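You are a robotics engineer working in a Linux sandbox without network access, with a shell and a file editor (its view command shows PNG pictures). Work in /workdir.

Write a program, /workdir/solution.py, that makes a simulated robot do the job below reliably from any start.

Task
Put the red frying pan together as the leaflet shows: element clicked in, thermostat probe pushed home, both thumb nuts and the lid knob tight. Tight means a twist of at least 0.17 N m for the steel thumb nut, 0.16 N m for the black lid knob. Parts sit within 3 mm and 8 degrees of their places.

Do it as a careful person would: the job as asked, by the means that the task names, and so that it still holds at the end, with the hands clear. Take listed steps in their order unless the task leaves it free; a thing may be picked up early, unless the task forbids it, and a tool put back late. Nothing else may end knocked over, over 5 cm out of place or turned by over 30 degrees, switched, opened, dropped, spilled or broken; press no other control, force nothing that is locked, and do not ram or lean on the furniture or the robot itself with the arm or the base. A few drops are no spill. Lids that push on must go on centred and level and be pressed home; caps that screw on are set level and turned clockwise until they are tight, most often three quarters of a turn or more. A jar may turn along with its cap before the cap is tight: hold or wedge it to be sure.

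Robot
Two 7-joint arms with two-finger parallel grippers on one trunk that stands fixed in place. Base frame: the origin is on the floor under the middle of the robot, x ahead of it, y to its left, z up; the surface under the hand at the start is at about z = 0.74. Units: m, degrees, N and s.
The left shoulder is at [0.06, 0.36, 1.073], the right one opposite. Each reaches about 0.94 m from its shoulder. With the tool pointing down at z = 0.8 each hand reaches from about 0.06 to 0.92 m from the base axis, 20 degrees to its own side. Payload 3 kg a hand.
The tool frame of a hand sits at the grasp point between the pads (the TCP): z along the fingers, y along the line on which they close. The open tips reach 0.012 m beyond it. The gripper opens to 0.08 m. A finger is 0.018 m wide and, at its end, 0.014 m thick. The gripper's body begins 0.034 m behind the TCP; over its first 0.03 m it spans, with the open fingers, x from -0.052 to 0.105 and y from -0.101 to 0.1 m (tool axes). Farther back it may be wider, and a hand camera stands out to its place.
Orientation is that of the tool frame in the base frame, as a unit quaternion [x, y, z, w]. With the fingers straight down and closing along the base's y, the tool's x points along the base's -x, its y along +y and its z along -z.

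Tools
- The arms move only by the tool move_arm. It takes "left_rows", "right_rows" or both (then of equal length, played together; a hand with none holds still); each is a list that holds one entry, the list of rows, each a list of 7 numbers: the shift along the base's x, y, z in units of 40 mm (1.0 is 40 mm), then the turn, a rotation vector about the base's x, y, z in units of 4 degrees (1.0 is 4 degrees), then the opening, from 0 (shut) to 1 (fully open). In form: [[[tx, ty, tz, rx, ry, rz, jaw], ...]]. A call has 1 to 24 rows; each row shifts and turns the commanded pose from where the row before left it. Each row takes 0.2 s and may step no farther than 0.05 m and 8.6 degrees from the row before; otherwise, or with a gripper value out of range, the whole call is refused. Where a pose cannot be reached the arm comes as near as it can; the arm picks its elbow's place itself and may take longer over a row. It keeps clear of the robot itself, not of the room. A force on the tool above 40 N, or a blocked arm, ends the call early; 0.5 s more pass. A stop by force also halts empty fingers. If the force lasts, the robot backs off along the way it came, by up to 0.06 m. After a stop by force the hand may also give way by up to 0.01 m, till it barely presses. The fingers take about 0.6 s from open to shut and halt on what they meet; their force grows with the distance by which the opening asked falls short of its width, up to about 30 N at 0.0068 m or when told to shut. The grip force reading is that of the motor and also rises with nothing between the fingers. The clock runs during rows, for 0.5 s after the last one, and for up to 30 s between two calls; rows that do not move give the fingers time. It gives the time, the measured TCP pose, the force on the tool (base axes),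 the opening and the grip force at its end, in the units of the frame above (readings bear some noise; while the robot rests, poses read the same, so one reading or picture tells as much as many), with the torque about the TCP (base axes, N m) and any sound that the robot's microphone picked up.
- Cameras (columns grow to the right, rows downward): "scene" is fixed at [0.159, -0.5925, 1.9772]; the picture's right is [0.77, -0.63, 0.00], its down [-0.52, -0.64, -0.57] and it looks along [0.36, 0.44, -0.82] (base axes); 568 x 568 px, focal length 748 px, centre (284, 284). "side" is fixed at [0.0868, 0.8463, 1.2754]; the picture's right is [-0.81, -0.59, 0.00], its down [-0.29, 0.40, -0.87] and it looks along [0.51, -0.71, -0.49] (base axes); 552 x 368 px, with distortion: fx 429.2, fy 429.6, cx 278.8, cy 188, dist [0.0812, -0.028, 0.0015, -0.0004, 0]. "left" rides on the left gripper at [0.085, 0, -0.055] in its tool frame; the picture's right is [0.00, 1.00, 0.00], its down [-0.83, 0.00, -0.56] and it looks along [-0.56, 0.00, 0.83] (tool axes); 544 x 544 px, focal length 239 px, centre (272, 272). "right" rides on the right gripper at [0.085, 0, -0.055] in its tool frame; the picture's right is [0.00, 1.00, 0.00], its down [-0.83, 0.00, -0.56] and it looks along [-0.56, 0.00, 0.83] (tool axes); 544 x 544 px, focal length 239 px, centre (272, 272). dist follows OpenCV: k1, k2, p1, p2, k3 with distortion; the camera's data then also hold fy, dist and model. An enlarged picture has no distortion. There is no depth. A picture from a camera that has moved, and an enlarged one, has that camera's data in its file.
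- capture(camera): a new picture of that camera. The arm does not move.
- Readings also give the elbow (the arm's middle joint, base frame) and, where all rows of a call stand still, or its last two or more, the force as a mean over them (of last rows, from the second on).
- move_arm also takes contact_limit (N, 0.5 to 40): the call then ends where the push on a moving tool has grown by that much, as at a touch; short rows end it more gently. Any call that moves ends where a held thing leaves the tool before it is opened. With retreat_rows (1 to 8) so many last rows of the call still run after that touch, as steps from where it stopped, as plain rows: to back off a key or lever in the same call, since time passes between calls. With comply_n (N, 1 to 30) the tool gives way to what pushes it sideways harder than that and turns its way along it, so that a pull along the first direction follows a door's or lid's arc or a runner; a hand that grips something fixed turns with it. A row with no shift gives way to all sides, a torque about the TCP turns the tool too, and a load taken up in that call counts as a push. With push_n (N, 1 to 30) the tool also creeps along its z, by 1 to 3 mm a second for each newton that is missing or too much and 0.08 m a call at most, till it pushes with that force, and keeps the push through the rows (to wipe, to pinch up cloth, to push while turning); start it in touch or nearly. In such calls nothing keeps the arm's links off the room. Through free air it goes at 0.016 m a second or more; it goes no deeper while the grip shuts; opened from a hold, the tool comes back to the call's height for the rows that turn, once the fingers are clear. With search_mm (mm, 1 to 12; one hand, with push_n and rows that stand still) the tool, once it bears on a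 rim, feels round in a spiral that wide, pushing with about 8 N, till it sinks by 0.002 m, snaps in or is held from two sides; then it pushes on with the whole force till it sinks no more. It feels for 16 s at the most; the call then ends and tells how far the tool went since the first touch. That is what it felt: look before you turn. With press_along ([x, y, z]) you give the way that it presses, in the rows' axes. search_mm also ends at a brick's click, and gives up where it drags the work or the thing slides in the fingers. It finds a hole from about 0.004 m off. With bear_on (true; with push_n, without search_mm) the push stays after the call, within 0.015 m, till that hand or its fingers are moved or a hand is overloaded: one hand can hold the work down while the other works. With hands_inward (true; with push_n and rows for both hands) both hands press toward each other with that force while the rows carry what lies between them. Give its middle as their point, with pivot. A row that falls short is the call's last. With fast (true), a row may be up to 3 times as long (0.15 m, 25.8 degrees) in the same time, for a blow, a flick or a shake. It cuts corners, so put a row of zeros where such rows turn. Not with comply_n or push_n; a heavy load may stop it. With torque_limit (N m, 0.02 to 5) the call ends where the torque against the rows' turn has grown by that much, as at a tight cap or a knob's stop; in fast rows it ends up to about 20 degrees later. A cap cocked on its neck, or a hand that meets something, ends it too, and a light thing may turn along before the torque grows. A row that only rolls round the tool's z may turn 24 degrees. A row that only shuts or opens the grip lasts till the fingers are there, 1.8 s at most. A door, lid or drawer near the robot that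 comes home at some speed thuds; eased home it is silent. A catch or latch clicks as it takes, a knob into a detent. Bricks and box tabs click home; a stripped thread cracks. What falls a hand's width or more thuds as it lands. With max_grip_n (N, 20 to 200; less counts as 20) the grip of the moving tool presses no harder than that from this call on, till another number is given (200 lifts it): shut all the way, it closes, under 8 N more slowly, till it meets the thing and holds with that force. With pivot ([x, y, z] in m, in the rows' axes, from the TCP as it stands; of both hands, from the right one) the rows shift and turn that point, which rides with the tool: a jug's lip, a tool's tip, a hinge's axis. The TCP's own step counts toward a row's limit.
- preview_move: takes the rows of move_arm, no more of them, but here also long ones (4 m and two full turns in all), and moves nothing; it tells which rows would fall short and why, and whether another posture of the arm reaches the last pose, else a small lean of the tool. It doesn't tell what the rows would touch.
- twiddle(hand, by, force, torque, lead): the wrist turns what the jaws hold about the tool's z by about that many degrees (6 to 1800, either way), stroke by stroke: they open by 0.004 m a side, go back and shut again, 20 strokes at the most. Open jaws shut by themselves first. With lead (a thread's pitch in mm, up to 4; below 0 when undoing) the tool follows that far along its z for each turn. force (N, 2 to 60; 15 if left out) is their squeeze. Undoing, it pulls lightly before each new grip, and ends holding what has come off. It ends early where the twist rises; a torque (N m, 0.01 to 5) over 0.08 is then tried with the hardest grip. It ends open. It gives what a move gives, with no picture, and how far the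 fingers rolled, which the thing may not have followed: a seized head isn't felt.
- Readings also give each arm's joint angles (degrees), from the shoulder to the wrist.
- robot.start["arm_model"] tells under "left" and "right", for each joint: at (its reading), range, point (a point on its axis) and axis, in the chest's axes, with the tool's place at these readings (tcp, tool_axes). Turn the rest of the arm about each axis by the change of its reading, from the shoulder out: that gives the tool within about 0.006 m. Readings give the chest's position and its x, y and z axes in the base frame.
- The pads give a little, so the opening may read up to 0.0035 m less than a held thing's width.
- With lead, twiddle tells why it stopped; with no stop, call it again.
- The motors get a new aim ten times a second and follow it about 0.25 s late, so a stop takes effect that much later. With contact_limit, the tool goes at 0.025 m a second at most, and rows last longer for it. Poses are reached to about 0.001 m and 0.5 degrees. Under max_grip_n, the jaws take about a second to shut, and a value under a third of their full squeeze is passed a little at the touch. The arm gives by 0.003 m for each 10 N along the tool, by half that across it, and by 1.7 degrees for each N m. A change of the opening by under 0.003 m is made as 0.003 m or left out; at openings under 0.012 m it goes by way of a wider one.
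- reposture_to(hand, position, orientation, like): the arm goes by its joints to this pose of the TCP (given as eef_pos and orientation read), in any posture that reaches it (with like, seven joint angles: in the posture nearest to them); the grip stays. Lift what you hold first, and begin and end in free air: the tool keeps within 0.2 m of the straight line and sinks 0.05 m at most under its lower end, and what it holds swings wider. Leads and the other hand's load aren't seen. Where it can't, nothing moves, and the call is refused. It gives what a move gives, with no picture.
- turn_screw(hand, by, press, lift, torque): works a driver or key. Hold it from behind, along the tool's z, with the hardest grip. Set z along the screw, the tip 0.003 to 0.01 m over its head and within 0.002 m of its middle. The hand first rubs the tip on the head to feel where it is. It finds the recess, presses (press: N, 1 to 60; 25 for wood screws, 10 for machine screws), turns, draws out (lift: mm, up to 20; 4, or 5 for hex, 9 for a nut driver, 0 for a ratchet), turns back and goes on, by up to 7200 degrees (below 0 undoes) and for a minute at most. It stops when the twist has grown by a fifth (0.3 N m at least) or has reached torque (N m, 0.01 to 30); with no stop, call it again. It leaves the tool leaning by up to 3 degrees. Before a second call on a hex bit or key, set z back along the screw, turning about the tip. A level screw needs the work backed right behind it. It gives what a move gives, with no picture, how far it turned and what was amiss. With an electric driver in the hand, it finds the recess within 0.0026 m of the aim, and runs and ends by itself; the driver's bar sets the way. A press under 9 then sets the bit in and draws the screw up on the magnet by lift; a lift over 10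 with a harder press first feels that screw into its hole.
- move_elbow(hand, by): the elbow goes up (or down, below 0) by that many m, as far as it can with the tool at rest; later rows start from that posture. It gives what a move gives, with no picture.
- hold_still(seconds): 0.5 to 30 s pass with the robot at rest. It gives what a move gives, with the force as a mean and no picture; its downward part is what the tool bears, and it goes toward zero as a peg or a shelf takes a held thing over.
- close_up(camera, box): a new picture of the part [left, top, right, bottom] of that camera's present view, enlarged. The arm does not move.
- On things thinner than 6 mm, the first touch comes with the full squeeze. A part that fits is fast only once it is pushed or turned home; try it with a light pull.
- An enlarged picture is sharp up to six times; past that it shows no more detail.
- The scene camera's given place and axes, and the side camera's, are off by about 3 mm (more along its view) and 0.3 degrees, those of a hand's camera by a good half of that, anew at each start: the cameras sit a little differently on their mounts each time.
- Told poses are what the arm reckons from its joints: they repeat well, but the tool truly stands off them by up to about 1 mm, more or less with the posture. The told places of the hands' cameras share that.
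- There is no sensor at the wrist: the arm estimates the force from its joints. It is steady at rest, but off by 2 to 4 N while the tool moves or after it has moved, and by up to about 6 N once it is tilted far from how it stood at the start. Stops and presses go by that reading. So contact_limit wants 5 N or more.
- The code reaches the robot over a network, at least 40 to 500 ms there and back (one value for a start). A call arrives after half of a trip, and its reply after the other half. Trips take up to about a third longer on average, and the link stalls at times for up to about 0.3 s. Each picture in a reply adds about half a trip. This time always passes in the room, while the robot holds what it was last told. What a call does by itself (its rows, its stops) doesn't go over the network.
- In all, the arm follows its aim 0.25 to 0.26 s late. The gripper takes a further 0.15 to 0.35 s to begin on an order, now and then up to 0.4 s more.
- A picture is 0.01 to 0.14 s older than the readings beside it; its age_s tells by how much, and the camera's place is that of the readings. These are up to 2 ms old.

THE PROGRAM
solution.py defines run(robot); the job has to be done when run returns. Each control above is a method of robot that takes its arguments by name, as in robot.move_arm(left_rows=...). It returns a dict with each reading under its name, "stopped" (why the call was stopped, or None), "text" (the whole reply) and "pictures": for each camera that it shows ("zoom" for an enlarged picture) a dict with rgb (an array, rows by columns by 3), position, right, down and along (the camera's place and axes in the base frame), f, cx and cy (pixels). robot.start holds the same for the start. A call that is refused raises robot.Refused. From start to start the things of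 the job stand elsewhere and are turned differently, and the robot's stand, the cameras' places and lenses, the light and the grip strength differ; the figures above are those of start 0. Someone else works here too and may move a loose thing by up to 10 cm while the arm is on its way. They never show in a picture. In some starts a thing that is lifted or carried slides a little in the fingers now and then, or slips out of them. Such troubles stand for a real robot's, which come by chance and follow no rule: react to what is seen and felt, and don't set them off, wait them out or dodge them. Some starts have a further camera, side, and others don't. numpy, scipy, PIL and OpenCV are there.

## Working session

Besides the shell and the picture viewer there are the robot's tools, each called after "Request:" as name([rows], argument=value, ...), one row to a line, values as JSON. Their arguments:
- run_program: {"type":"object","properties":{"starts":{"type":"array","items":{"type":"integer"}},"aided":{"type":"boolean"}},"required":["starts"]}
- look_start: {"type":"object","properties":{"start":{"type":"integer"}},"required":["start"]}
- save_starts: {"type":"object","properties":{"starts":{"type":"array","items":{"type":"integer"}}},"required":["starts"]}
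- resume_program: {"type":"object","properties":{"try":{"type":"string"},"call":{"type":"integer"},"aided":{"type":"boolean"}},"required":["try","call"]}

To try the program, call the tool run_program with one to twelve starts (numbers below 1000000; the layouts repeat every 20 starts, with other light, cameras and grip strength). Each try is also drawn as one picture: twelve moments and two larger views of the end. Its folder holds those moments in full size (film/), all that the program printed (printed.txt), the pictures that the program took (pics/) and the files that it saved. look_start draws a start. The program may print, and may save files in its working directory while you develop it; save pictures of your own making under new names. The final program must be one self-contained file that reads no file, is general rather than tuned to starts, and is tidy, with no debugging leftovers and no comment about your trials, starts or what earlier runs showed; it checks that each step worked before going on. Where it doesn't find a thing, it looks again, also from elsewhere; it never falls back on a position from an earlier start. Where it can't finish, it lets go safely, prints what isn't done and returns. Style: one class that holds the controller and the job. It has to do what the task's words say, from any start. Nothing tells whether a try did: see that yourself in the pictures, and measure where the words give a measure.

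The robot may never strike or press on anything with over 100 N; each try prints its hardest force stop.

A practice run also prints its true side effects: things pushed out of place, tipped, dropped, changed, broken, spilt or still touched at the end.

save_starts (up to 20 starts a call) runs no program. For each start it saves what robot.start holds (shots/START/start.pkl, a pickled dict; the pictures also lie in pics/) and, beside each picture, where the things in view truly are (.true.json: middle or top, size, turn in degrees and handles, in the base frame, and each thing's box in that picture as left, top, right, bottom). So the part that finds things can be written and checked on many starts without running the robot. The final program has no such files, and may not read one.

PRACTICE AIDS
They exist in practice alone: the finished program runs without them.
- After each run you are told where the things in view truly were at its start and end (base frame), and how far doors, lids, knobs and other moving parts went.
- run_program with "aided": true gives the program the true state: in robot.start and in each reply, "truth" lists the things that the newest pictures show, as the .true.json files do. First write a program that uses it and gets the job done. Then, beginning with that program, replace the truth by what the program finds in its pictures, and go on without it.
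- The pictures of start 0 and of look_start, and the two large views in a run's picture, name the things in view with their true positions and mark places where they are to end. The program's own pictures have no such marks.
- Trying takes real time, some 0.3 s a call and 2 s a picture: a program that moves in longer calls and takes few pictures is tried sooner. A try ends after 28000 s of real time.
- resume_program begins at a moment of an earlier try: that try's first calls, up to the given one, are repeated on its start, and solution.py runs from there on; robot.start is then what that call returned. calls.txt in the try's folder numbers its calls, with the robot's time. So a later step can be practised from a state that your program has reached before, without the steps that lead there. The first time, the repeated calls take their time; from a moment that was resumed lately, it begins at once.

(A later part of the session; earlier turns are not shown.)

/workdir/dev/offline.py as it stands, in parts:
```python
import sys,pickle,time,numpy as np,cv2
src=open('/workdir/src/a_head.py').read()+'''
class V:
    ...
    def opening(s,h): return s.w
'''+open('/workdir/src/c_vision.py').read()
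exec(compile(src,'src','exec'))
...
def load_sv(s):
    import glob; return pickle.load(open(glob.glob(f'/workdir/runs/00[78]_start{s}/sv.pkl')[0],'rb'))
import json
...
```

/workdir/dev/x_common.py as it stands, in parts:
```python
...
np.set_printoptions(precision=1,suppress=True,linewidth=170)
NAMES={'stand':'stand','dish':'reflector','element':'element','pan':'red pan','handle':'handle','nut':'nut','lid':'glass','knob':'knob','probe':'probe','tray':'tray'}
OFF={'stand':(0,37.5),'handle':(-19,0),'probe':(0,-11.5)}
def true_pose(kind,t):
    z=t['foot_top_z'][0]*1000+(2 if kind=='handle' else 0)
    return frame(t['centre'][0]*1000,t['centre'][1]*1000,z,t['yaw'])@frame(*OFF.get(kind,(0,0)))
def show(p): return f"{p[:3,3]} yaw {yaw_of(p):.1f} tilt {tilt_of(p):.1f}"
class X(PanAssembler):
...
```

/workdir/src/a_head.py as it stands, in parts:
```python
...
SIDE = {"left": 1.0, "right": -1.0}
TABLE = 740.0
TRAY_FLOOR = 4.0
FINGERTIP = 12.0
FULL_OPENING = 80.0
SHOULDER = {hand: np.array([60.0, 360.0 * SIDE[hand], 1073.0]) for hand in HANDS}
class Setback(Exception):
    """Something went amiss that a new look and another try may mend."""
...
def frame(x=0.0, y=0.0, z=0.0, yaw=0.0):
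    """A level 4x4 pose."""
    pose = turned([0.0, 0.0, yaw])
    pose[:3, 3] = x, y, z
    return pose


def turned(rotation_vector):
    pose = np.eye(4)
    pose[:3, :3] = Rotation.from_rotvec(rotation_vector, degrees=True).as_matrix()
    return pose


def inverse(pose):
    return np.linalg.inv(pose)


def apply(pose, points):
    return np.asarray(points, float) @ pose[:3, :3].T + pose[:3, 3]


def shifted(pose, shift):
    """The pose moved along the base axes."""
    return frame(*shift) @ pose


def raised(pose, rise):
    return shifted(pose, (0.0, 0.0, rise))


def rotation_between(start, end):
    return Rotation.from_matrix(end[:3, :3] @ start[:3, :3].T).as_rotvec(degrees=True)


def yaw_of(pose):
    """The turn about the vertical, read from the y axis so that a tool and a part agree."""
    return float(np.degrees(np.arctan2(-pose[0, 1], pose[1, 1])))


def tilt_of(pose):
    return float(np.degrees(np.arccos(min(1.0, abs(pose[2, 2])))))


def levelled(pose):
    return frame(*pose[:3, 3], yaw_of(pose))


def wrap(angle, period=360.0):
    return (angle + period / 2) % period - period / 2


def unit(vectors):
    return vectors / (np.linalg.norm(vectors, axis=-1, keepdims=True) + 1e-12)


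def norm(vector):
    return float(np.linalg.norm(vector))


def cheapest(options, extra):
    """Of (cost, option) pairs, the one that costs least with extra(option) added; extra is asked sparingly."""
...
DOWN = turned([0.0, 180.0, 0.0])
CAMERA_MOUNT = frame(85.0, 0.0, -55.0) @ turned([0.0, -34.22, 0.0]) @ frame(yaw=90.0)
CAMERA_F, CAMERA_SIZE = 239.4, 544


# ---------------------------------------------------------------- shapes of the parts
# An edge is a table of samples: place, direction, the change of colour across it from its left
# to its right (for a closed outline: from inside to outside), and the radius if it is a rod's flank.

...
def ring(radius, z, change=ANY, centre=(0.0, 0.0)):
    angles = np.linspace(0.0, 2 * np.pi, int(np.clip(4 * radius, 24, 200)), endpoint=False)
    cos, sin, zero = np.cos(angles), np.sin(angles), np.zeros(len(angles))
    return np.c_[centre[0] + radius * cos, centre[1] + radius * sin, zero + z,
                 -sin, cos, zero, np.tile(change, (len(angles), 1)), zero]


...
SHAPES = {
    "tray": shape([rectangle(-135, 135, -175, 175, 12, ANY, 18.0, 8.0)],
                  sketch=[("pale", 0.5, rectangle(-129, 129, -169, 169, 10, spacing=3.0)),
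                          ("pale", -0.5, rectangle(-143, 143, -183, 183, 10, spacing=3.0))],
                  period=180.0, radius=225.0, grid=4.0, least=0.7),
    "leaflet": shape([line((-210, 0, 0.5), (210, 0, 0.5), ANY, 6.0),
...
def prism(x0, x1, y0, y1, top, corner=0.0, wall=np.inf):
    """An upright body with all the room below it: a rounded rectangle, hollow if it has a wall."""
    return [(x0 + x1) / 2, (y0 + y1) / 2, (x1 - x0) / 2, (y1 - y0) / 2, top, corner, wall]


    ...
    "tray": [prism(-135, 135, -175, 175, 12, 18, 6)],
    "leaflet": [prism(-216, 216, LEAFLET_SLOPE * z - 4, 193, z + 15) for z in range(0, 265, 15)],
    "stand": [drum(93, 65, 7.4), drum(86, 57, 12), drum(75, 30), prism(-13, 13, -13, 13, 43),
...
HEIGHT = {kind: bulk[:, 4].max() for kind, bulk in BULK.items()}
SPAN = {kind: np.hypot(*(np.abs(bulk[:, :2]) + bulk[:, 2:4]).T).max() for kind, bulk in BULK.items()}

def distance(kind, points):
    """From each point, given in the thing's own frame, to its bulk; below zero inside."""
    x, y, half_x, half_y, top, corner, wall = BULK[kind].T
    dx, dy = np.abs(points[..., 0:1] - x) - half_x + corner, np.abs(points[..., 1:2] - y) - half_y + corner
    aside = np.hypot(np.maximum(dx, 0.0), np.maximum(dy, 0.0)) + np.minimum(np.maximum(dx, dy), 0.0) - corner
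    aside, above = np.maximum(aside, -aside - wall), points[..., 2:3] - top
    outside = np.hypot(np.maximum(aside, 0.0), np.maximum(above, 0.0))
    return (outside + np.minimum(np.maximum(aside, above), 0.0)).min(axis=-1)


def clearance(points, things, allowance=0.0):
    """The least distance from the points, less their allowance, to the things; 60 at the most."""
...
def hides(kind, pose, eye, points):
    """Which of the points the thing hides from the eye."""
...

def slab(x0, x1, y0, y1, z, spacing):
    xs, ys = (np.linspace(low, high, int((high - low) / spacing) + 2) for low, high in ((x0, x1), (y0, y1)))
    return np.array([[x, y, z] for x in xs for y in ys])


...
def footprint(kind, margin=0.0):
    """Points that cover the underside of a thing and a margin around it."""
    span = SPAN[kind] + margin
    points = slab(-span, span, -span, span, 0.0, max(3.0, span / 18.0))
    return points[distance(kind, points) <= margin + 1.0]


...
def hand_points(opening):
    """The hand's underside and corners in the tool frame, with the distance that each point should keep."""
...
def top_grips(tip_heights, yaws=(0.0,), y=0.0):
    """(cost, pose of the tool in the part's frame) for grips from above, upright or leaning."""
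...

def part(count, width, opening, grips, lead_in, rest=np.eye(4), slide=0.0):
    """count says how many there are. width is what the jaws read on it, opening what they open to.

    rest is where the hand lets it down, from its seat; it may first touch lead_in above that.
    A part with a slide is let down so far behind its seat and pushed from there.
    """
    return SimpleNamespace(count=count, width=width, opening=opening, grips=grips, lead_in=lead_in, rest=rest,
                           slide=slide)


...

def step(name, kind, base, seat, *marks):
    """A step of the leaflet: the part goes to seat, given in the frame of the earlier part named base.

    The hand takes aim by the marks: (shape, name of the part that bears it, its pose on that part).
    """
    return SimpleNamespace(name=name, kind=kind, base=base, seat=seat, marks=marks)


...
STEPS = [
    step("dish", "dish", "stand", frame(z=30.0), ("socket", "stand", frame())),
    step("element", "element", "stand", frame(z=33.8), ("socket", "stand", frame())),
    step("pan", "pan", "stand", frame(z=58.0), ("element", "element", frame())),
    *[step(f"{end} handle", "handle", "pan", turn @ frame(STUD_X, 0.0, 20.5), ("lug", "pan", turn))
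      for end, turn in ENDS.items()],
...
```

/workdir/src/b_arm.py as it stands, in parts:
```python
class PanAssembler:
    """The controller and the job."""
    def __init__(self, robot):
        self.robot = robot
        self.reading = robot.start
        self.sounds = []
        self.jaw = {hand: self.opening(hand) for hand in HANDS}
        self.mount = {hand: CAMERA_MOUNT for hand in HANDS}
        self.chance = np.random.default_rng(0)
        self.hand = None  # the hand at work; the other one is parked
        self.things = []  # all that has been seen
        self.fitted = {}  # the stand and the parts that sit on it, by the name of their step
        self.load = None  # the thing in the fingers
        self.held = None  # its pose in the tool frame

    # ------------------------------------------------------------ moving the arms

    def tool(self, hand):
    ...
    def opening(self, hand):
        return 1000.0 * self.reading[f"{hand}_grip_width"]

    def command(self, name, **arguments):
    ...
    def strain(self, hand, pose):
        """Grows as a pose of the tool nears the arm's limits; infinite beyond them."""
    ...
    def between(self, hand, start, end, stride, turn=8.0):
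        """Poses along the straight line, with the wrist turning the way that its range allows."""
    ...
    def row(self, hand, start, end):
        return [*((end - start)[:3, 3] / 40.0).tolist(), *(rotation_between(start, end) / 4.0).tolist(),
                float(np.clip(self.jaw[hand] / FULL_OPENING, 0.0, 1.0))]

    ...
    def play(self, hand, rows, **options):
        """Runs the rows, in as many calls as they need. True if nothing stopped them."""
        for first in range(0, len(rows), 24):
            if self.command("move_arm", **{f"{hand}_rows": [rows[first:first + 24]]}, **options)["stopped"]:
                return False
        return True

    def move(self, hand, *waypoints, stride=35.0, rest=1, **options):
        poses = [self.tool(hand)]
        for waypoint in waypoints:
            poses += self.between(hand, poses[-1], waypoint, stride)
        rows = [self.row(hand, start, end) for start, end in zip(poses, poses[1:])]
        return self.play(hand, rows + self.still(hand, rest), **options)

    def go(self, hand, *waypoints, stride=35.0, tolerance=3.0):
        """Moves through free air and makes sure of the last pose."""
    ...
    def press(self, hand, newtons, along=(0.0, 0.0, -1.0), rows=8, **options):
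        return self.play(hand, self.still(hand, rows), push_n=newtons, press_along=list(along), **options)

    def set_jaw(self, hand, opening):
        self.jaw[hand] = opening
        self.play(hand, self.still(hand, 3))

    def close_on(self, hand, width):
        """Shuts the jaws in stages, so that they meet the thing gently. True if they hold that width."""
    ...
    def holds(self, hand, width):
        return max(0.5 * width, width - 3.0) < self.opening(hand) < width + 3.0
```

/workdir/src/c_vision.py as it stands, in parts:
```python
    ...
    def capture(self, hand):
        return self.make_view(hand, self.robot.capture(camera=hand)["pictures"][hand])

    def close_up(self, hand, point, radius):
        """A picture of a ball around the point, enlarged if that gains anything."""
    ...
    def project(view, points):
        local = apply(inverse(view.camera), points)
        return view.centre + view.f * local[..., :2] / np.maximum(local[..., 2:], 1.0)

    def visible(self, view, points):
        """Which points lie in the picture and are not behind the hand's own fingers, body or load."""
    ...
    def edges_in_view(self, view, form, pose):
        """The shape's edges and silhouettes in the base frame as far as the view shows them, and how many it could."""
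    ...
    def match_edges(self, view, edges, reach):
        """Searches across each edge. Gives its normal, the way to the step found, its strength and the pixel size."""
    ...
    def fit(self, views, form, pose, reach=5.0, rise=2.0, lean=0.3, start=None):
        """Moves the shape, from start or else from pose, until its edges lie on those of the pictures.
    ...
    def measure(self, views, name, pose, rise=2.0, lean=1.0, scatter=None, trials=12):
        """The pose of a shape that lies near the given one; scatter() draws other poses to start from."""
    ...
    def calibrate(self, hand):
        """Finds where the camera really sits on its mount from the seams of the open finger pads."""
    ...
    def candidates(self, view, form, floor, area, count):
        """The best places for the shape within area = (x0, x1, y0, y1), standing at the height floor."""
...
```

```bash
cd /workdir; cat > src/d_plan.py <<'E'
    # ------------------------------------------------------------ finding things

    def all_of(self, kind):
        return [thing for thing in self.things if thing.kind == kind]

    def others(self, *left_out):
        return [thing for thing in self.things if not any(thing is other for other in (self.load, *left_out))]

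    def floor_at(self, place):
        """The height on which a loose thing lies there: a tray's floor or the table."""
        on_tray = any((np.abs(apply(inverse(tray.pose), place)[:2]) < (135.0, 175.0)).all()
                      for tray in self.all_of("tray"))
        return TABLE + TRAY_FLOOR * on_tray

    def find(self, views, kind, count, known, floor=None, around=None):
        """Up to count poses of things of this kind in the views, other than the known things."""
        form, sightings, poses = SHAPES[kind], [], []
        for view in views:
            x, y, _ = view.camera[:3, 3] if around is None else around
            area = (x - 150.0, x + 220.0 + form.radius, y - 270.0, y + 270.0)
            if around is not None:
                area = (x - 140.0, x + 140.0, y - 140.0, y + 140.0)
            for score, pose in self.candidates(view, form, floor or TABLE + 2.0, area, count + 4):
                middle = apply(pose, form.middle)
                if score < 0.2 or any(covers(thing, view.camera[:3, 3], middle) for thing in known):
                    continue
                pose[2, 3] = floor or self.floor_at(middle)
                quarters = 4 if form.period == 360.0 and kind in PARTS else 1
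                pose, support = max((self.fit([view], form, pose @ frame(yaw=90.0 * quarter), 8.0, 1.5, 0.1)
                                     for quarter in range(quarters)), key=lambda fit: fit[1])
                if support > form.least:
                    sightings.append((support + min(score, 1.0), pose, view))
        sightings.sort(key=lambda sighting: -sighting[0])
        while sightings and len(poses) < count:
            best = sightings[0][1]
            gaps = [norm((pose - best)[:2, 3]) for _, pose, _ in sightings]
            witnesses = [view for (_, _, view), gap in zip(sightings, gaps) if gap < 10.0]
            poses.append(self.fit(witnesses, form, best, 4.0, 1.5, 0.1)[0])
            sightings = [sighting for sighting, gap in zip(sightings, gaps) if gap > form.radius]
        return poses

    def survey(self, shift):
        """Pictures of the whole work place from high up."""
        views = []
        for hand in sorted(HANDS, key=lambda hand: hand != self.hand):
            self.use(hand)
            self.jaw[hand] = FULL_OPENING
            for x, y in SURVEY_PLACES[hand]:
                self.travel(hand, frame(x + shift[0], y + shift[1], 1085.0) @ DOWN)
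                views.append(self.capture(hand))
        return views

    def take_stock(self):
        wanted = {"tray": 2, "stand": 1, "leaflet": 1, **{kind: part.count for kind, part in PARTS.items()}}
        for shift in SURVEY_SHIFTS:
            views = self.survey(shift)
            for kind, count in wanted.items():
                count -= len(self.all_of(kind))
                if count:
                    self.things += [new_thing(kind, pose) for pose in self.find(views, kind, count, self.things)]
            missing = [kind for kind, count in wanted.items() if len(self.all_of(kind)) < count]
            if not missing:
                break
        if set(missing) - {"tray", "leaflet"}:
            raise Setback(f"not found: {', '.join(missing)}")
        self.fitted["stand"] = self.all_of("stand")[0]

    def locate(self, thing):
        """Looks for a thing that isn't where it was: first close by, then everywhere."""
        place, stand = thing.pose[:3, 3].copy(), self.fitted["stand"]
        hand = min(HANDS, key=lambda hand: norm((place - SHOULDER[hand])[:2]) - 100.0 * (hand == self.hand))
        self.use(hand)
        self.jaw[hand] = FULL_OPENING
        views = [self.look_at(hand, place, 150.0, 0.0, thing)]
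        is_fitted = any(thing is other for other in self.fitted.values())
        apart = self.others(thing, *self.fitted.values())
        searches = [(place[2] if is_fitted else None, apart if is_fitted else self.others(thing))]
        if not is_fitted and norm((place - stand.pose[:3, 3])[:2]) < SPAN["stand"]:
            inside = self.fitted.get("pan", self.fitted.get("dish", stand)).pose[2, 3] + 4.0
            twins = [other for other in self.others(thing) if other.kind == thing.kind]
            searches += [(max(inside, stand.pose[2, 3] + 30.0), apart + twins), (place[2], apart + twins)]
        for shift in (None, *SURVEY_SHIFTS[:2]):
            if shift is not None:
                views = self.survey(shift)
            for floor, known in searches:
                for pose in self.find(views, thing.kind, 1, known, floor, place if shift is None else None):
                    turn = wrap(yaw_of(thing.pose) - yaw_of(pose), SHAPES[thing.kind].period or 1e-6)
                    return frame(*pose[:3, 3], yaw_of(thing.pose) - turn)
        raise Setback(f"the {thing.kind} is nowhere to be seen")

    def find_again(self):
        """Brings the things that were missed up to date. The parts on the stand move with it."""
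        if any(thing.missed for thing in self.fitted.values()):
            guide = self.fitted.get("pan", self.fitted["stand"])
            self.realign(SHAPES[guide.kind], guide.pose, self.locate(guide))
            for thing in self.fitted.values():
                thing.missed = False
        for thing in self.things:
            if thing.missed:
                thing.pose, thing.missed = self.locate(thing), False

    def realign(self, form, expected, found):
        """Moves the stand and all on it as a mark on them was found to have moved; a slight turn counts as play."""
        turn = wrap(yaw_of(found) - yaw_of(expected))
        change = frame(*apply(found, form.middle), turn * (abs(turn) > 1.2)) @ frame(*-apply(expected, form.middle))
        for thing in self.fitted.values():
            thing.pose = change @ thing.pose

    def look_at(self, hand, middle, radius, yaw, bearer, eyes=()):
        """Takes a picture of a ball from a free place in reach, from another side than the given eyes."""
        points = middle + ring(0.6 * radius, 0.0)[:, :3]
        load = (self.load.kind, self.held) if self.load and self.load.kind != "lid" else None

        def blindness(tool):
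            if self.headroom(hand, tool) < 15.0:
                return np.inf
            view = SimpleNamespace(hand=hand, tool=tool, camera=tool @ self.mount[hand], opening=self.jaw[hand],
                                   load=load and (load[0], tool @ load[1]), f=CAMERA_F, size=CAMERA_SIZE,
                                   centre=np.full(2, CAMERA_SIZE / 2))
            seen = self.visible(view, points)
            for thing in self.others(bearer):
                if norm(thing.pose[:2, 3] - middle[:2]) < SPAN[thing.kind] + radius + 100.0:
                    seen &= ~hides(thing.kind, thing.pose, view.camera[:3, 3], points)
            return 4.0 * (1.0 - seen.mean())

        options = []
        for turn, ahead, aside, rise in product((0, -40, 40, -90, 90, 180), (10, 55, 100), (0, -70, 70), (0, 50)):
            height = max(150.0, 1.4 * radius + 60.0) + rise
            tool = frame(*middle, yaw + turn) @ frame(85.0 - ahead, aside, height - 55.0) @ DOWN
            ray = unit((tool @ CAMERA_MOUNT)[:3, 3] - middle)
            likeness = sum(max(0.0, 1.0 - norm(ray - unit(eye - middle)) / 0.5) for eye in eyes)
            cost = 2.0 * likeness + 2.0 * (1.0 - ray[2]) + abs(turn) / 100.0 + rise / 150.0
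            options.append((cost + 0.3 * self.strain(hand, tool), tool))
        _, tool = cheapest(options, blindness)
        if tool is None:
            raise Setback(f"the {hand} hand has no view of the {bearer.kind}")
        self.travel(hand, tool)
        view = self.close_up(hand, middle, radius + 8.0)
        view.load = load and (load[0], view.tool @ load[1])
        return view

    def look_twice(self, hand, name, pose, yaw, bearer):
        """Two pictures of a shape from different sides."""
        middle, radius = apply(pose, SHAPES[name].middle), SHAPES[name].radius
        first = self.look_at(hand, middle, radius, yaw, bearer)
        return [first, self.look_at(hand, middle, radius, yaw, bearer, [first.camera[:3, 3]])]

    def confirm(self, thing, views, name, pose, **options):
        """Measures a shape on the thing, which counts as missed if that fails."""
        thing.missed = True
        pose = self.measure(views, name, pose, **options)
        thing.missed = False
        return pose

    # ------------------------------------------------------------ planning

    @staticmethod
    def crowding(tool, opening, things):
        """Grows as the hand comes near the things; infinite where it would touch one."""
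        points, allowance = hand_points(opening)
        gap = clearance(apply(tool, points), things, allowance)
        return np.inf if gap < 0.0 else 2.0 * max(0.0, 1.0 - gap / 10.0)

    def best_turn(self, hand, kind, pose, grips, things):
        """The cost of the best of the turns that leave a part looking the same, and that turn."""
        def balks(tool):
            return sum(3.0 for other in self.balked if norm((tool - other)[:3, 3]) < 15.0
                       and norm(rotation_between(tool, other)) < 25.0)

        turns = [frame(yaw=yaw) for yaw in np.arange(0.0, 360.0, SHAPES[kind].period or 15.0)]
        options = [(max(self.strain(hand, pose @ turn @ grip) for grip in grips), turn) for turn in turns]
        return cheapest(options, lambda turn: balks(pose @ turn @ grips[0]) + max(
            self.crowding(pose @ turn @ grip, PARTS[kind].opening, things) for grip in grips))

    def route(self, kind, start, goal, stations, before, after):
        """The cost and choice of hand and grip to take a part from start and hold it at the stations about goal."""
        def complete(route):
            taking, route.take = self.best_turn(route.hand, kind, start, [route.grip], before)
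            if route.take is None:
                return np.inf
            putting, route.put = self.best_turn(route.hand, kind, goal, [at @ route.grip for at in stations], after)
            return taking + putting

        return cheapest([(cost, SimpleNamespace(hand=hand, grip=grip))
                         for hand in HANDS for cost, grip in PARTS[kind].grips], complete)

    def turning_hand(self, kind, pose, things):
        """The cost and choice of hand and turn to screw a part down, with room to spin all the way round."""
        grip = PARTS[kind].grips[0][1]
        if max(self.crowding(pose @ frame(yaw=yaw) @ grip, FULL_OPENING if kind == "knob" else 40, things)
               for yaw in range(0, 360, 30)) == np.inf:
            return np.inf, None
        choices = [(*self.best_turn(hand, kind, pose, [grip], things), hand) for hand in HANDS]
        cost, turn, hand = min(choices, key=lambda choice: choice[0] - 0.5 * (choice[2] == self.hand))
        return cost, (hand, turn)

    def free_spot(self, thing, things, extra):
        """The nearest free, level place on or between the trays for which extra(place) is low."""
        corners = [apply(other.pose, footprint(other.kind))[:, :2] for other in self.things if other.kind != "leaflet"]
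        border = ConvexHull(np.vstack(corners)).equations

        def cost(spot):
            points = apply(spot, footprint(thing.kind, 12.0))
            if (points[:, :2] @ border[:, :2].T + border[:, 2]).max() > 0.0 or clearance(points, things) < 0.0:
                return np.inf
            return max(0.0, extra(spot) - 3.0)

        x0, y0, _ = thing.pose[:3, 3]
        yaws = yaw_of(thing.pose) + np.arange(0.0, SHAPES[thing.kind].period or 1.0, 90.0)
        places = product(x0 + np.arange(-400.0, 401.0, 20.0), y0 + np.arange(-500.0, 501.0, 20.0))
        spots = [frame(x, y, self.floor_at((x, y, 0.0)), yaw) for x, y in places
                 if (border @ (x, y, 1.0)).max() < 0.0 for yaw in yaws]
        return cheapest([(0.02 * norm((spot - thing.pose)[:2, 3]), spot) for spot in spots], cost)[1]

    def seat_of(self, step):
        return self.fitted[step.base].pose @ step.seat

    def suits(self, stand_pose):
        """Whether upright hands can do every step with the stand there."""
        whole = assembled(stand_pose)
        things = [*self.all_of("tray"), *self.all_of("leaflet"), whole["stand"]]
        for step in STEPS:
            part, goal = PARTS[step.kind], whole[step.name].pose
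            if step.kind in SCREWS:
                cost = self.turning_hand(step.kind, goal, things)[0]
            else:
                cost = min(self.best_turn(hand, step.kind, goal, [at @ grip for at in part.stations], things)[0]
                           for hand in HANDS for cost, grip in part.grips if cost == 0.0)
            if cost == np.inf:
                return False
            things.append(whole[step.name])
        return True

E
cat > src/e_job.py <<'E'
    # ------------------------------------------------------------ handling things

    def use(self, hand):
        """Makes this the hand at work, with the other one out of its way."""
        if self.hand not in (None, hand):
            self.travel(self.hand, PARKING[self.hand])
        self.hand = hand

    def headroom(self, hand, tool):
        points, allowance = hand_points(round(self.jaw[hand]))
        gap = clearance(apply(tool, points), self.others(), allowance)
        if self.load:
            gap = min(gap, clearance(apply(tool @ self.held, footprint(self.load.kind)), self.others()))
        return gap

    def travel(self, hand, goal, tolerance=3.0):
        """Goes to the goal on the lowest way that keeps clear of all that is known."""
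        start = self.tool(hand)
        for height in min(start[2, 3], goal[2, 3]) + np.arange(0.0, 330.0, 15.0):
            up, over = (raised(pose, max(0.0, height - pose[2, 3])) for pose in (start, goal))
            if all(self.headroom(hand, tool) > 20.0 for tool in (up, *self.between(hand, up, over, 20.0))):
                break
        self.go(hand, up, over, goal, stride=28.0 if self.load else 38.0, tolerance=tolerance)

    def rise(self, hand, height):
        self.go(hand, raised(self.tool(hand), height), stride=12.0)

    def lower(self, hand, tool):
        """Brings the empty hand straight down to the pose, unless it meets something."""
        self.go(hand, raised(tool, self.tool(hand)[2, 3] - tool[2, 3]), tolerance=0.5)
        self.move(hand, tool, stride=5.0, contact_limit=8.0)
        if norm((self.tool(hand) - tool)[:3, 3]) > 2.5:
            self.balked.append(tool)
            raise Setback(f"the {hand} hand met something on its way down")

    def approach(self, hand, thing, grip):
        """Measures the thing from two sides and brings the open fingers around it."""
        kind, form = thing.kind, SHAPES[thing.kind]
        self.use(hand)
        self.jaw[hand] = PARTS[kind].opening
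        hover = HEIGHT[kind] - grip[2, 3] + FINGERTIP + 20.0
        last_eye = (raised(thing.pose @ grip, hover) @ CAMERA_MOUNT)[:3, 3]
        views = [self.look_at(hand, apply(thing.pose, form.middle), form.radius, yaw_of(thing.pose @ grip), thing,
                              [last_eye])]
        first = self.confirm(thing, views, kind, thing.pose, lean=1.5)
        self.travel(hand, raised(first @ grip, hover))
        views.append(self.close_up(hand, apply(first, form.middle), form.radius + 6.0))
        thing.pose = self.confirm(thing, views, kind, first, rise=3.0, lean=1.5)
        self.lower(hand, thing.pose @ grip)

    def grasp(self, hand, thing, grip):
        self.approach(hand, thing, grip)
        if not self.close_on(hand, PARTS[thing.kind].width):
            thing.missed = True
            self.set_jaw(hand, PARTS[thing.kind].opening)
            raise Setback(f"the fingers missed the {thing.kind}")
        self.load, self.held = thing, inverse(self.tool(hand)) @ thing.pose

    def fetch(self, thing, route):
        thing.pose = thing.pose @ route.take
        self.grasp(route.hand, thing, route.grip)
        self.rise(route.hand, 35.0)
        self.check_load(route.hand)

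    def check_load(self, hand):
        """Measures how the load sits in the fingers, in which it may have slid."""
        kind, form = self.load.kind, SHAPES[self.load.kind]
        if not self.holds(hand, PARTS[kind].width):
            raise Setback(f"the {kind} slipped out of the fingers")
        view = self.close_up(hand, apply(self.tool(hand) @ self.held, form.middle), form.radius + 12.0)

        def scatter():
            across, down, roll, swing = self.chance.normal(0.0, [2.0, 3.5, 6.0 if PARTS[kind].width < 6 else 1.0, 7.0])
            return view.tool @ frame(across, 0.0, down + 2.0) @ turned([roll, swing, 0.0]) @ self.held

        self.held = inverse(view.tool) @ self.measure([view], kind, view.tool @ self.held, 4.0, 4.0, scatter, 40)

    def carrying(self, pose):
        """The pose of the tool that puts the load at this pose."""
        return pose @ inverse(self.held)

    def load_pose(self):
        return self.tool(self.hand) @ self.held

    def touch_down(self, hand, goal, lead_in):
        """Brings the load over the goal and lowers it until it bears. Gives how far above the goal it stands."""
        self.travel(hand, self.carrying(raised(goal, lead_in + 24.0)))
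        self.check_load(hand)
        self.go(hand, *(self.carrying(raised(goal, lead_in + height)) for height in (24.0, 6.0)),
                stride=8.0, tolerance=0.45)
        self.move(hand, self.carrying(raised(goal, -4.0)), stride=3.0, contact_limit=6.0)
        return self.load_pose()[2, 3] - goal[2, 3]

    def let_go(self, hand):
        thing, self.load.pose, self.load = self.load, self.load_pose(), None
        self.set_jaw(hand, PARTS[thing.kind].opening)
        self.rise(hand, HEIGHT[thing.kind] + thing.pose[2, 3] - self.tool(hand)[2, 3] + FINGERTIP + 12.0)

    def set_aside(self, thing, step, then):
        """Moves a part to a place from where it can be taken to its seat when the things stand as they will then."""
        now, kind, seat = self.others(thing), thing.kind, assembled(self.fitted["stand"].pose)[step.name].pose

        def routes(spot):
            onward = self.route(kind, spot, seat, PARTS[kind].stations, then, then[:1 + STEPS.index(step)])
            return self.route(kind, thing.pose, spot, [frame()], now, now), onward

        spot = self.free_spot(thing, now + then, lambda spot: sum(cost for cost, _ in routes(spot)))
        if spot is None:
            return False
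        route = routes(spot)[0][1]
        self.fetch(thing, route)
        self.touch_down(route.hand, spot @ route.put, 2.0)
        self.let_go(route.hand)
        return True

    def back_off(self):
        """After a setback: sets down what is held, or notes that it fell, and lifts the hand."""
        hand, thing = self.hand, self.load
        if thing and self.opening(hand) > 0.5 * PARTS[thing.kind].width:
            self.rise(hand, 35.0)

            def best_turn(spot):
                return self.best_turn(hand, thing.kind, spot, [inverse(self.held)], self.others())

            spot = self.free_spot(thing, self.others(), lambda spot: best_turn(spot)[0])
            spot = thing.pose if spot is None else spot @ best_turn(spot)[1]
            self.travel(hand, self.carrying(raised(spot, 40.0)))
            self.move(hand, self.carrying(raised(spot, -8.0)), stride=5.0, contact_limit=6.0)
            self.let_go(hand)
            thing.missed = True
        elif thing:
            thing.pose, thing.missed, self.load = levelled(self.load_pose()), True, None
            thing.pose[2, 3] = self.floor_at(thing.pose[:3, 3])
        self.rise(hand, 40.0)

    def persist(self, action, *arguments, tries=5):
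        """Runs an action, and after each setback runs it anew."""
        for remaining in reversed(range(tries)):
            try:
                if self.unsettled:
                    self.back_off()
                    self.unsettled = False
                self.find_again()
                return action(*arguments)
            except Setback as setback:
                self.unsettled = True
                if not remaining:
                    raise
                print(f"Trying again: {setback}")

    # ------------------------------------------------------------ getting ready

    def measure_stand(self):
        stand = self.fitted["stand"]
        hand = min(HANDS, key=lambda hand: norm(stand.pose[:3, 3] - SHOULDER[hand]) - 100.0 * (hand == self.hand))
        self.use(hand)
        views = self.look_twice(hand, "stand", stand.pose, 0.0, stand)
        stand.pose = levelled(self.confirm(stand, views, "stand", stand.pose, lean=0.1))

    def place_stand(self):
        """Draws the stand a little way if a step would be out of reach or too near the leaflet."""
        stand = self.fitted["stand"]
        first = stand.pose.copy()
        for _ in range(3):
            self.measure_stand()
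            if self.suits(stand.pose):
                return
            around = [thing for thing in self.others(stand) if thing.kind != "tray"]

            def unfit(shift):
                pose = shifted(stand.pose, shift)
                free = clearance(apply(pose, footprint("stand")), around) > 3.0
                return 0.0 if free and self.suits(pose) and self.suits(shifted(pose, -4.0 * unit(shift))) else np.inf

            shifts = [np.array([x, y, 0.0]) for x, y in product(np.arange(-60.0, 1.0, 6.0), np.arange(-42.0, 43.0, 6.0))]
            _, shift = cheapest([(norm(shift), shift) for shift in shifts
                                 if norm((shifted(stand.pose, shift) - first)[:2, 3]) < 45.0], unfit)
            if shift is None:
                return
            self.drag_stand(shift)

    def drag_stand(self, shift):
        """Pinches the stand's wall on the leading side and slides it over the table."""
        stand, options = self.fitted["stand"], []
        for hand, angle, yaw in product(HANDS, (90, 60, 120, 35, 145, -35, -145, -55, -125), (90, -90)):
            tool = stand.pose @ frame(yaw=angle) @ frame(83.0, 0.0, 60.0, yaw) @ DOWN
            lead = unit((tool - stand.pose)[:2, 3]) @ unit(shift[:2])
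            options.append((self.strain(hand, tool) + 4.0 * (1.0 - lead), (hand, tool)))
        _, choice = cheapest(options, lambda option: self.crowding(option[1], 34, self.others(stand)))
        if choice is None:
            return
        hand, tool = choice
        self.use(hand)
        self.jaw[hand] = 34.0
        self.travel(hand, raised(tool, 45.0))
        self.lower(hand, tool)
        if self.close_on(hand, 18.0):
            self.move(hand, shifted(tool, shift), stride=3.0, rest=3)
            stand.pose = shifted(stand.pose, (*(self.tool(hand) - tool)[:2, 3], 0.0))
        self.set_jaw(hand, 34.0)
        self.rise(hand, 45.0)

    def clear_the_way(self):
        """Sets aside the small parts that the growing pan would shut in."""
        whole = list(assembled(self.fitted["stand"].pose).values())
        for index, step in reversed(list(enumerate(STEPS))):
            if step.kind in (later.kind for later in STEPS[index + 1:]) or SPAN[step.kind] > 60.0:
                continue
            gone = {earlier.kind for earlier in STEPS[:index]} - {step.kind}
            for thing in self.all_of(step.kind):
                then = whole[:index + 1] + [other for other in self.others(thing, self.fitted["stand"])
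                                            if other.kind not in gone]
                if min(cost + self.best_turn(hand, step.kind, thing.pose, [grip], then)[0]
                       for hand in HANDS for cost, grip in PARTS[step.kind].grips) > 3.5:
                    self.set_aside(thing, step, then)

    # ------------------------------------------------------------ the steps of the leaflet

    def aim(self, hand, step, yaw):
        """Measures the marks by which a step finds its seat."""
        views = None
        for name, bearer, offset in step.marks:
            thing = self.fitted[bearer]
            views = views or self.look_twice(hand, name, thing.pose @ offset, yaw, thing)
            expected = thing.pose @ offset
            self.realign(SHAPES[name], expected, self.confirm(thing, views, name, expected))

    def bring(self, thing, step):
        """Takes the part to its seat, by way of a place that both hands reach if one hand can't do it."""
        part = PARTS[step.kind]
        for _ in range(2):
            around = self.others(thing)
            _, route = self.route(step.kind, thing.pose, self.seat_of(step), part.stations, around, around)
            if route or not self.set_aside(thing, step, [*self.fitted.values(),
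                                                         *self.others(thing, *self.fitted.values())]):
                break
        if not route:
            raise Setback(f"no hand can take the {step.name} to its place")
        hand = route.hand
        self.fetch(thing, route)
        for _ in range(3):
            self.aim(hand, step, yaw_of(self.carrying(self.seat_of(step) @ route.put)))
            goal = self.seat_of(step) @ route.put @ part.stations[0]
            if self.touch_down(hand, goal, part.lead_in) > part.leeway:
                self.press(hand, 8.0, **({"search_mm": 4.0} if part.pegged else {}))
            if self.load_pose()[2, 3] - goal[2, 3] < part.leeway:
                break
            self.rise(hand, part.lead_in + 20.0)
        else:
            raise Setback(f"the {step.name} doesn't go down into its place")
        if step.kind == "element":
            self.click_in(hand, (15.0, 22.0, 28.0))
        if step.kind == "probe":
            self.push_home(hand, step)
        self.let_go(hand)

    def click_in(self, hand, forces):
        self.sounds.clear()
        for newtons in forces:
            self.press(hand, newtons)
            if self.sounds:
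                break

    def push_home(self, hand, step):
        """Slides the held probe along the tongue, then pushes harder and harder until it goes no farther."""
        seat = self.seat_of(step)
        along = seat[:3, 1]

        def way_left():
            return (seat - self.load_pose())[:3, 3] @ along

        self.move(hand, shifted(self.tool(hand), (way_left() * along) + (0.0, 0.0, 0.5)), stride=3.0, contact_limit=6.0)
        for newtons in (8.0, 12.0, 16.0, 20.0, 25.0, 30.0):
            before = way_left()
            self.press(hand, newtons, along, rows=10)
            if way_left() < -2.0 or (way_left() < 1.0 and before - way_left() < 1.0):
                break

    def tighten(self, thing, step):
        """Runs a nut or the knob down its stud until it is tight."""
        _, choice = self.turning_hand(step.kind, thing.pose, self.others(thing))
        if choice is None:
            raise Setback(f"no hand has room to turn the {step.name}")
        hand, turn = choice
        thing.pose = levelled(thing.pose) @ turn
        self.approach(hand, thing, PARTS[step.kind].grips[0][1])
        if not self.engaged(thing, step):
            raise Setback(f"the {step.name} isn't on its stud")
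        yaw, left = yaw_of(self.tool(hand)), 360.0 * self.misplacement(thing, step)[2] / PITCH + 500.0
        while left > 10.0:
            reply = self.command("twiddle", hand=hand, by=min(left, 900.0), lead=PITCH, torque=0.3)
            left = 0.0 if reply["stopped"] else left - max(reply["fingers rolled"], 90.0)
        self.jaw[hand] = PARTS[step.kind].opening
        thing.pose[2, 3] = self.seat_of(step)[2, 3]
        if step.kind == "knob":
            self.go(hand, frame(*thing.pose[:3, 3], yaw) @ PARTS["knob"].grips[0][1], tolerance=0.5)
            self.wring_knob(hand)
        self.rise(hand, 30.0)

    def wring_knob(self, hand):
        """The lid would spin with its knob, so the hand bears down on it while it gives the last twist."""
        def twist():
            readings = [self.press(hand, 18.0, rows=1) and self.reading[f"{hand}_wrist_torque"][2] for _ in range(4)]
            return float(np.mean(readings))

        if not self.close_on(hand, PARTS["knob"].width):
            self.set_jaw(hand, PARTS["knob"].opening)
            raise Setback("the fingers missed the knob")
        self.press(hand, 18.0)
        slack = twist()
        stopped = not self.play(hand, [self.row(hand, DOWN, frame(yaw=-1.8) @ DOWN)] * 22, push_n=18.0, torque_limit=0.55)
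        tight = stopped or twist() - slack > 0.2
        self.set_jaw(hand, PARTS["knob"].opening)
        if not tight:
            raise Setback("the knob still turns freely")

    def misplacement(self, thing, step):
        return apply(inverse(self.seat_of(step)), thing.pose[:3, 3])

    def engaged(self, thing, step):
        """Whether the part is in its seat or on its way into it."""
        part, (x, y, z) = PARTS[step.kind], self.misplacement(thing, step)
        behind, above = part.stations[0][1:3, 3]
        turn = wrap(yaw_of(thing.pose) - yaw_of(self.seat_of(step)), SHAPES[step.kind].period or 1e-6)
        return (np.hypot(x, y - np.clip(y, behind, 0.0)) < 2.8 and z < above + part.leeway
                and abs(turn) < 7.0 and tilt_of(thing.pose) < 7.0)

    def inspect(self, thing, step):
        """Measures the part that was let go. True if it sits in its seat."""
        seat, hand = self.seat_of(step), self.hand
        views = self.look_twice(hand, step.kind, thing.pose, yaw_of(self.tool(hand)), thing)
        expected = frame(*seat[:3, 3], yaw_of(thing.pose))
        thing.pose = self.confirm(thing, views, step.kind, expected, rise=4.0, lean=3.0, trials=24)
        _, y, z = self.misplacement(thing, step)
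        return self.engaged(thing, step) and z < 2.0 and y > -2.8

    def fit_part(self, thing, step):
        if not self.engaged(thing, step):
            self.bring(thing, step)
        if step.kind in SCREWS:
            self.tighten(thing, step)
        if not self.inspect(thing, step):
            raise Setback(f"the {step.name} doesn't sit right")
        thing.pose = levelled(thing.pose)
        self.fitted[step.name] = thing

    def choose(self, step):
        """The loose part that is easiest to take to the step's seat."""
        def cost(thing):
            around = self.others(thing)
            return self.route(step.kind, thing.pose, self.seat_of(step), PARTS[step.kind].stations, around, around)[0]

        return min((thing for thing in self.others(*self.fitted.values()) if thing.kind == step.kind), key=cost)

    def work(self):
        try:
            for hand in reversed(HANDS):
                self.use(hand)
                self.calibrate(hand)
            self.persist(self.take_stock, tries=2)
            self.persist(self.place_stand)
            self.persist(self.clear_the_way)
            for step in STEPS:
                self.persist(self.fit_part, self.choose(step), step)
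        except Setback as setback:
            print(f"Not done: {', '.join(step.name for step in STEPS if step.name not in self.fitted)} ({setback})")
        self.leave()

    def leave(self):
        """Lets go of what is still held and takes the hand away."""
        for _ in range(3):
            try:
                if self.unsettled:
                    self.back_off()
                return self.travel(self.hand, PARKING[self.hand])
            except Setback as setback:
                self.unsettled = True
                print(f"While leaving: {setback}")
E
cat > src/f_run.py <<'E'


def run(robot):
    PanAssembler(robot).work()
E
python3 - <<'E'
s=open('/workdir/src/a_head.py').read()
a=s.index('def part(count'); b=s.index('def step(')
s=s[:a]+'''def part(count, width, opening, grips, lead_in, stations=(np.eye(4),), leeway=2.5, pegged=False):
    """count says how many there are. width is what the jaws read on it, opening what they open to.

    stations are the poses, from its seat, at which the hand holds it; it is let down to the first
    of them, may touch from lead_in above that on, and has to come within leeway. A pegged part
    has to find a pin or a hole.
    """
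    return SimpleNamespace(count=count, width=width, opening=opening, grips=grips, lead_in=lead_in,
                           stations=stations, leeway=leeway, pegged=pegged)


PARTS = {
    "pan": part(1, 3.2, 14, [(0.0, frame(yaw=-40 * way) @ frame(0, -83.2, 32) @ turned([6, 0, 0])
                              @ frame(yaw=90 - 90 * way) @ DOWN) for way in (1, -1)], 8),
    "lid": part(1, 27.5, 42, top_grips([26.0]), 6),
    "dish": part(1, 3.2, 14, [(0.0, frame(0, 64.8, 19) @ turned([-15, 0, 0]) @ frame(yaw=yaw) @ DOWN)
                              for yaw in (0, 180)], 30, [frame(z=12.5) @ turned([9, 0, 0])]),
    "element": part(1, 19.5, 36, top_grips([11.5]), 10, leeway=7.5, pegged=True),
    "handle": part(2, 39.7, 54, top_grips([11.0], (0.0, 180.0)), 30, pegged=True),
    "knob": part(1, 38.0, 54, top_grips([13.0]), 8, [frame(z=3.2)], 3.0, pegged=True),
    "probe": part(1, 43.7, 58, top_grips([9.5], (90.0, -90.0), -5.0), 2, [frame(y=-29.0), frame()]),
    "nut": part(2, 23.7, 36, top_grips([3.0, 9.3]), 6, [frame(z=6.0)], pegged=True),
}
SCREWS = ("nut", "knob")
PITCH = 1.0


'''+s[b:]
s=s.replace('''def slab(''','''def covers(thing, eye, point):
    """Whether the thing stands at the point or in front of it; a tray doesn't count."""
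    below = apply(inverse(thing.pose), point) * [1.0, 1.0, 0.0]
    return thing.kind != "tray" and (distance(thing.kind, below) < 5.0 or hides(thing.kind, thing.pose, eye, point))


def slab(''')
s=s.replace('''def distance(kind''','''def new_thing(kind, pose):
    """missed is set while the thing isn't where it was last seen."""
    return SimpleNamespace(kind=kind, pose=pose, missed=False)


def distance(kind''')
s=s.replace("LEAFLET_SLOPE * z - 4, 193","LEAFLET_SLOPE * z - 8, 193").replace("prism(-216, 216,","prism(-220, 220,")
s=s.replace('''CAMERA_F, CAMERA_SIZE = 239.4, 544
''','''CAMERA_F, CAMERA_SIZE = 239.4, 544
PARKING = {hand: frame(300.0, 520.0 * SIDE[hand], 1120.0) @ DOWN for hand in HANDS}
SURVEY_PLACES = {"left": ((485.0, 350.0), (725.0, 350.0), (690.0, 90.0)),
                 "right": ((485.0, -200.0), (725.0, -200.0), (515.0, 60.0))}
SURVEY_SHIFTS = ((0.0, 0.0), (-70.0, 70.0), (-20.0, -80.0))
''')
s+='''

def assembled(stand_pose):
    """The stand and the parts in their seats, by the name of their step."""
    whole = {"stand": new_thing("stand", stand_pose)}
    for each in STEPS:
        whole[each.name] = new_thing(each.kind, whole[each.base].pose @ each.seat)
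    return whole
'''
open('/workdir/src/a_head.py','w').write(s)
s=open('/workdir/src/b_arm.py').read()
s=s.replace('''        self.held = None  # its pose in the tool frame
''','''        self.held = None  # its pose in the tool frame
        self.balked = []  # poses of the tool that it failed to reach
        self.unsettled = False  # the hand still stands where a setback left it
''')
open('/workdir/src/b_arm.py','w').write(s)
E
cat > dev/full.py <<'E'
import sys,pickle,time,glob,json,numpy as np,cv2
exec(compile(''.join(open('/workdir/src/'+p).read() for p in('a_head.py','b_arm.py','c_vision.py','d_plan.py','e_job.py')),'src','exec'))
np.set_printoptions(precision=1,suppress=True,linewidth=170)
NAMES={'stand':'stand','dish':'reflector','element':'element','pan':'red pan','handle':'handle','nut':'nut','lid':'glass','knob':'knob','probe':'probe','tray':'tray','leaflet':'leaflet'}
OFF={'stand':(0,37.5),'handle':(-19,0),'probe':(0,-11.5),'leaflet':(0,-96.5)}
def true_pose(kind,t):
    z=t['foot_top_z'][0]*1000+(2 if kind=='handle' else 0)
    return frame(t['centre'][0]*1000,t['centre'][1]*1000,z,t['yaw'])@frame(*OFF.get(kind,(0,0)))
def load_sv(s): return pickle.load(open(glob.glob(f'/workdir/runs/00[78]_start{s}/sv.pkl')[0],'rb'))
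def show(p): return f"{p[:3,3]} yaw {yaw_of(p):.1f} tilt {tilt_of(p):.1f}"
def blank():
    r=SimpleNamespace(start={f'{h}_grip_width':.08 for h in HANDS}); return PanAssembler(r)
def true_things(s):
    return [new_thing(k,true_pose(k,t)) for t in load_sv(s)[1] for k in NAMES if NAMES[k] in t['name']]
def grid(ims,cols,out):
    ims=list(ims)
    while len(ims)%cols: ims.append(ims[0]*0)
    cv2.imwrite(out,np.vstack([np.hstack(ims[i:i+cols]) for i in range(0,len(ims),cols)]))
def load_pic(path):
    d=json.load(open(path+'.json')); d['rgb']=cv2.imread(path+'.png')[:,:,::-1].copy(); return d
def draw(v,view,form,pose,k=1.0,gain=0.7):
    im=cv2.resize((255*(view.rgb[:,:,::-1]/255)**gain).astype(np.uint8),None,fx=k,fy=k,interpolation=cv2.INTER_CUBIC)
    e,_=v.edges_in_view(view,form,pose)
    if len(e):
        n,w,s,px=v.match_edges(view,e,0.6)
        for (u,x),ww,ss in zip((v.project(view,e[:,:3])+0.5)*k-0.5,w,s):
            cv2.circle(im,(int(u*8),int(x*8)),8,(0,255,0) if abs(ww)<max(.8*px,.4) and ss>.45 else (0,0,255),-1,cv2.LINE_AA,3)
    return im
E
cat > dev/t_plan.py <<'E'
from full import *
class P(PanAssembler):
    def measure_stand(s): pass
    def use(s,h): s.hand=h
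    def drag_stand(s,shift): print('  DRAG',shift); st=s.fitted['stand']; st.pose=shifted(st.pose,shift)
    def fetch(s,thing,route):
        thing.pose=thing.pose@route.take; s.hand=route.hand; s.load=thing; s.held=inverse(route.grip); t=thing.pose@route.grip
        s.txt=f"{thing.kind}:{route.hand[0]}"+(f" lean{tilt_of(route.grip):.0f}" if thing.kind not in('dish','pan') and tilt_of(route.grip)>1 else '')+(' high' if thing.kind=='nut' and route.grip[2,3]>20 else '')+f" c{s.crowding(t,PARTS[thing.kind].opening,s.others()):.1f}"
    def aim(s,*a): pass
    def touch_down(s,h,goal,l): s.goal=goal; return 0
    def load_pose(s): return s.goal
    def click_in(s,*a): pass
    def push_home(s,h,step): s.goal=s.seat_of(step)
    def let_go(s,h):
        far=norm((s.goal-s.fitted['stand'].pose)[:2,3])
        print(s.txt+(f' ASIDE{s.goal[:2,3]}' if s.goal[2,3]<750 else ''),end=' | '); s.load.pose=s.goal; s.load=None
    def tighten(s,thing,step):
        c,ch=s.turning_hand(step.kind,thing.pose,s.others(thing)); print('turn',ch and ch[0][0],end=' | ')
        if ch: s.hand=ch[0]
    def inspect(s,thing,step): thing.pose=s.seat_of(step); return True
for n in eval(sys.argv[1]):
    s=P(SimpleNamespace(start={f'{h}_grip_width':.08 for h in HANDS})); s.things=true_things(20+n); s.fitted['stand']=s.all_of('stand')[0]
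    print('L',n); t0=time.time()
    try:
        s.place_stand(); print('  suits',s.suits(s.fitted['stand'].pose),end=' '); s.clear_the_way()
        for st in STEPS: s.fit_part(s.choose(st),st)
    except Setback as e: print('FAIL',e)
    print(round(time.time()-t0))
E
cd dev; timeout 550 python3 t_plan.py "range(20)"
```

```text
L 0
  suits False FAIL no hand can take the dish to its place
5
L 1
  suits False FAIL no hand can take the dish to its place
6
L 2
  suits False FAIL no hand can take the dish to its place
6
L 3
  suits False nut:r c1.5 ASIDE[ 657. -173.] | FAIL no hand can take the dish to its place
17
L 4
  suits False FAIL no hand can take the dish to its place
5
L 5
  suits False nut:r lean26 high c1.9 ASIDE[ 550. -119.] | nut:r lean14 c1.0 ASIDE[359. -47.] | FAIL no hand can take the dish to its place
52
L 6
  suits False FAIL no hand can take the dish to its place
12
L 7
  suits False FAIL no hand can take the dish to its place
6
L 8
  suits False nut:r c0.0 ASIDE[571.  14.] | FAIL no hand can take the dish to its place
8
L 9
  suits False nut:r c0.2 ASIDE[635. -86.] | FAIL no hand can take the dish to its place
11
L 10
  suits False FAIL no hand can take the dish to its place
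6
L 11
  suits False nut:r c2.0 ASIDE[ 583. -169.] | nut:r lean26 c1.3 ASIDE[392. -36.] | FAIL no hand can take the dish to its place
48
L 12
  suits False nut:r c1.7 ASIDE[ 605. -232.] | FAIL no hand can take the dish to its place
10
L 13
  suits False FAIL no hand can take the dish to its place
6
L 14
  suits False FAIL no hand can take the dish to its place
6
L 15
  suits False FAIL no hand can take the dish to its place
6
L 16
  suits False nut:l c0.0 ASIDE[473. 253.] | FAIL no hand can take the dish to its place
7
L 17
  suits False nut:r lean14 c1.7 ASIDE[383. -32.] | FAIL no hand can take the dish to its place
29
L 18
  suits False nut:r lean14 c1.6 ASIDE[638. -72.] | FAIL no hand can take the dish to its place
20
L 19
  suits False FAIL no hand can take the dish to its place
6
```

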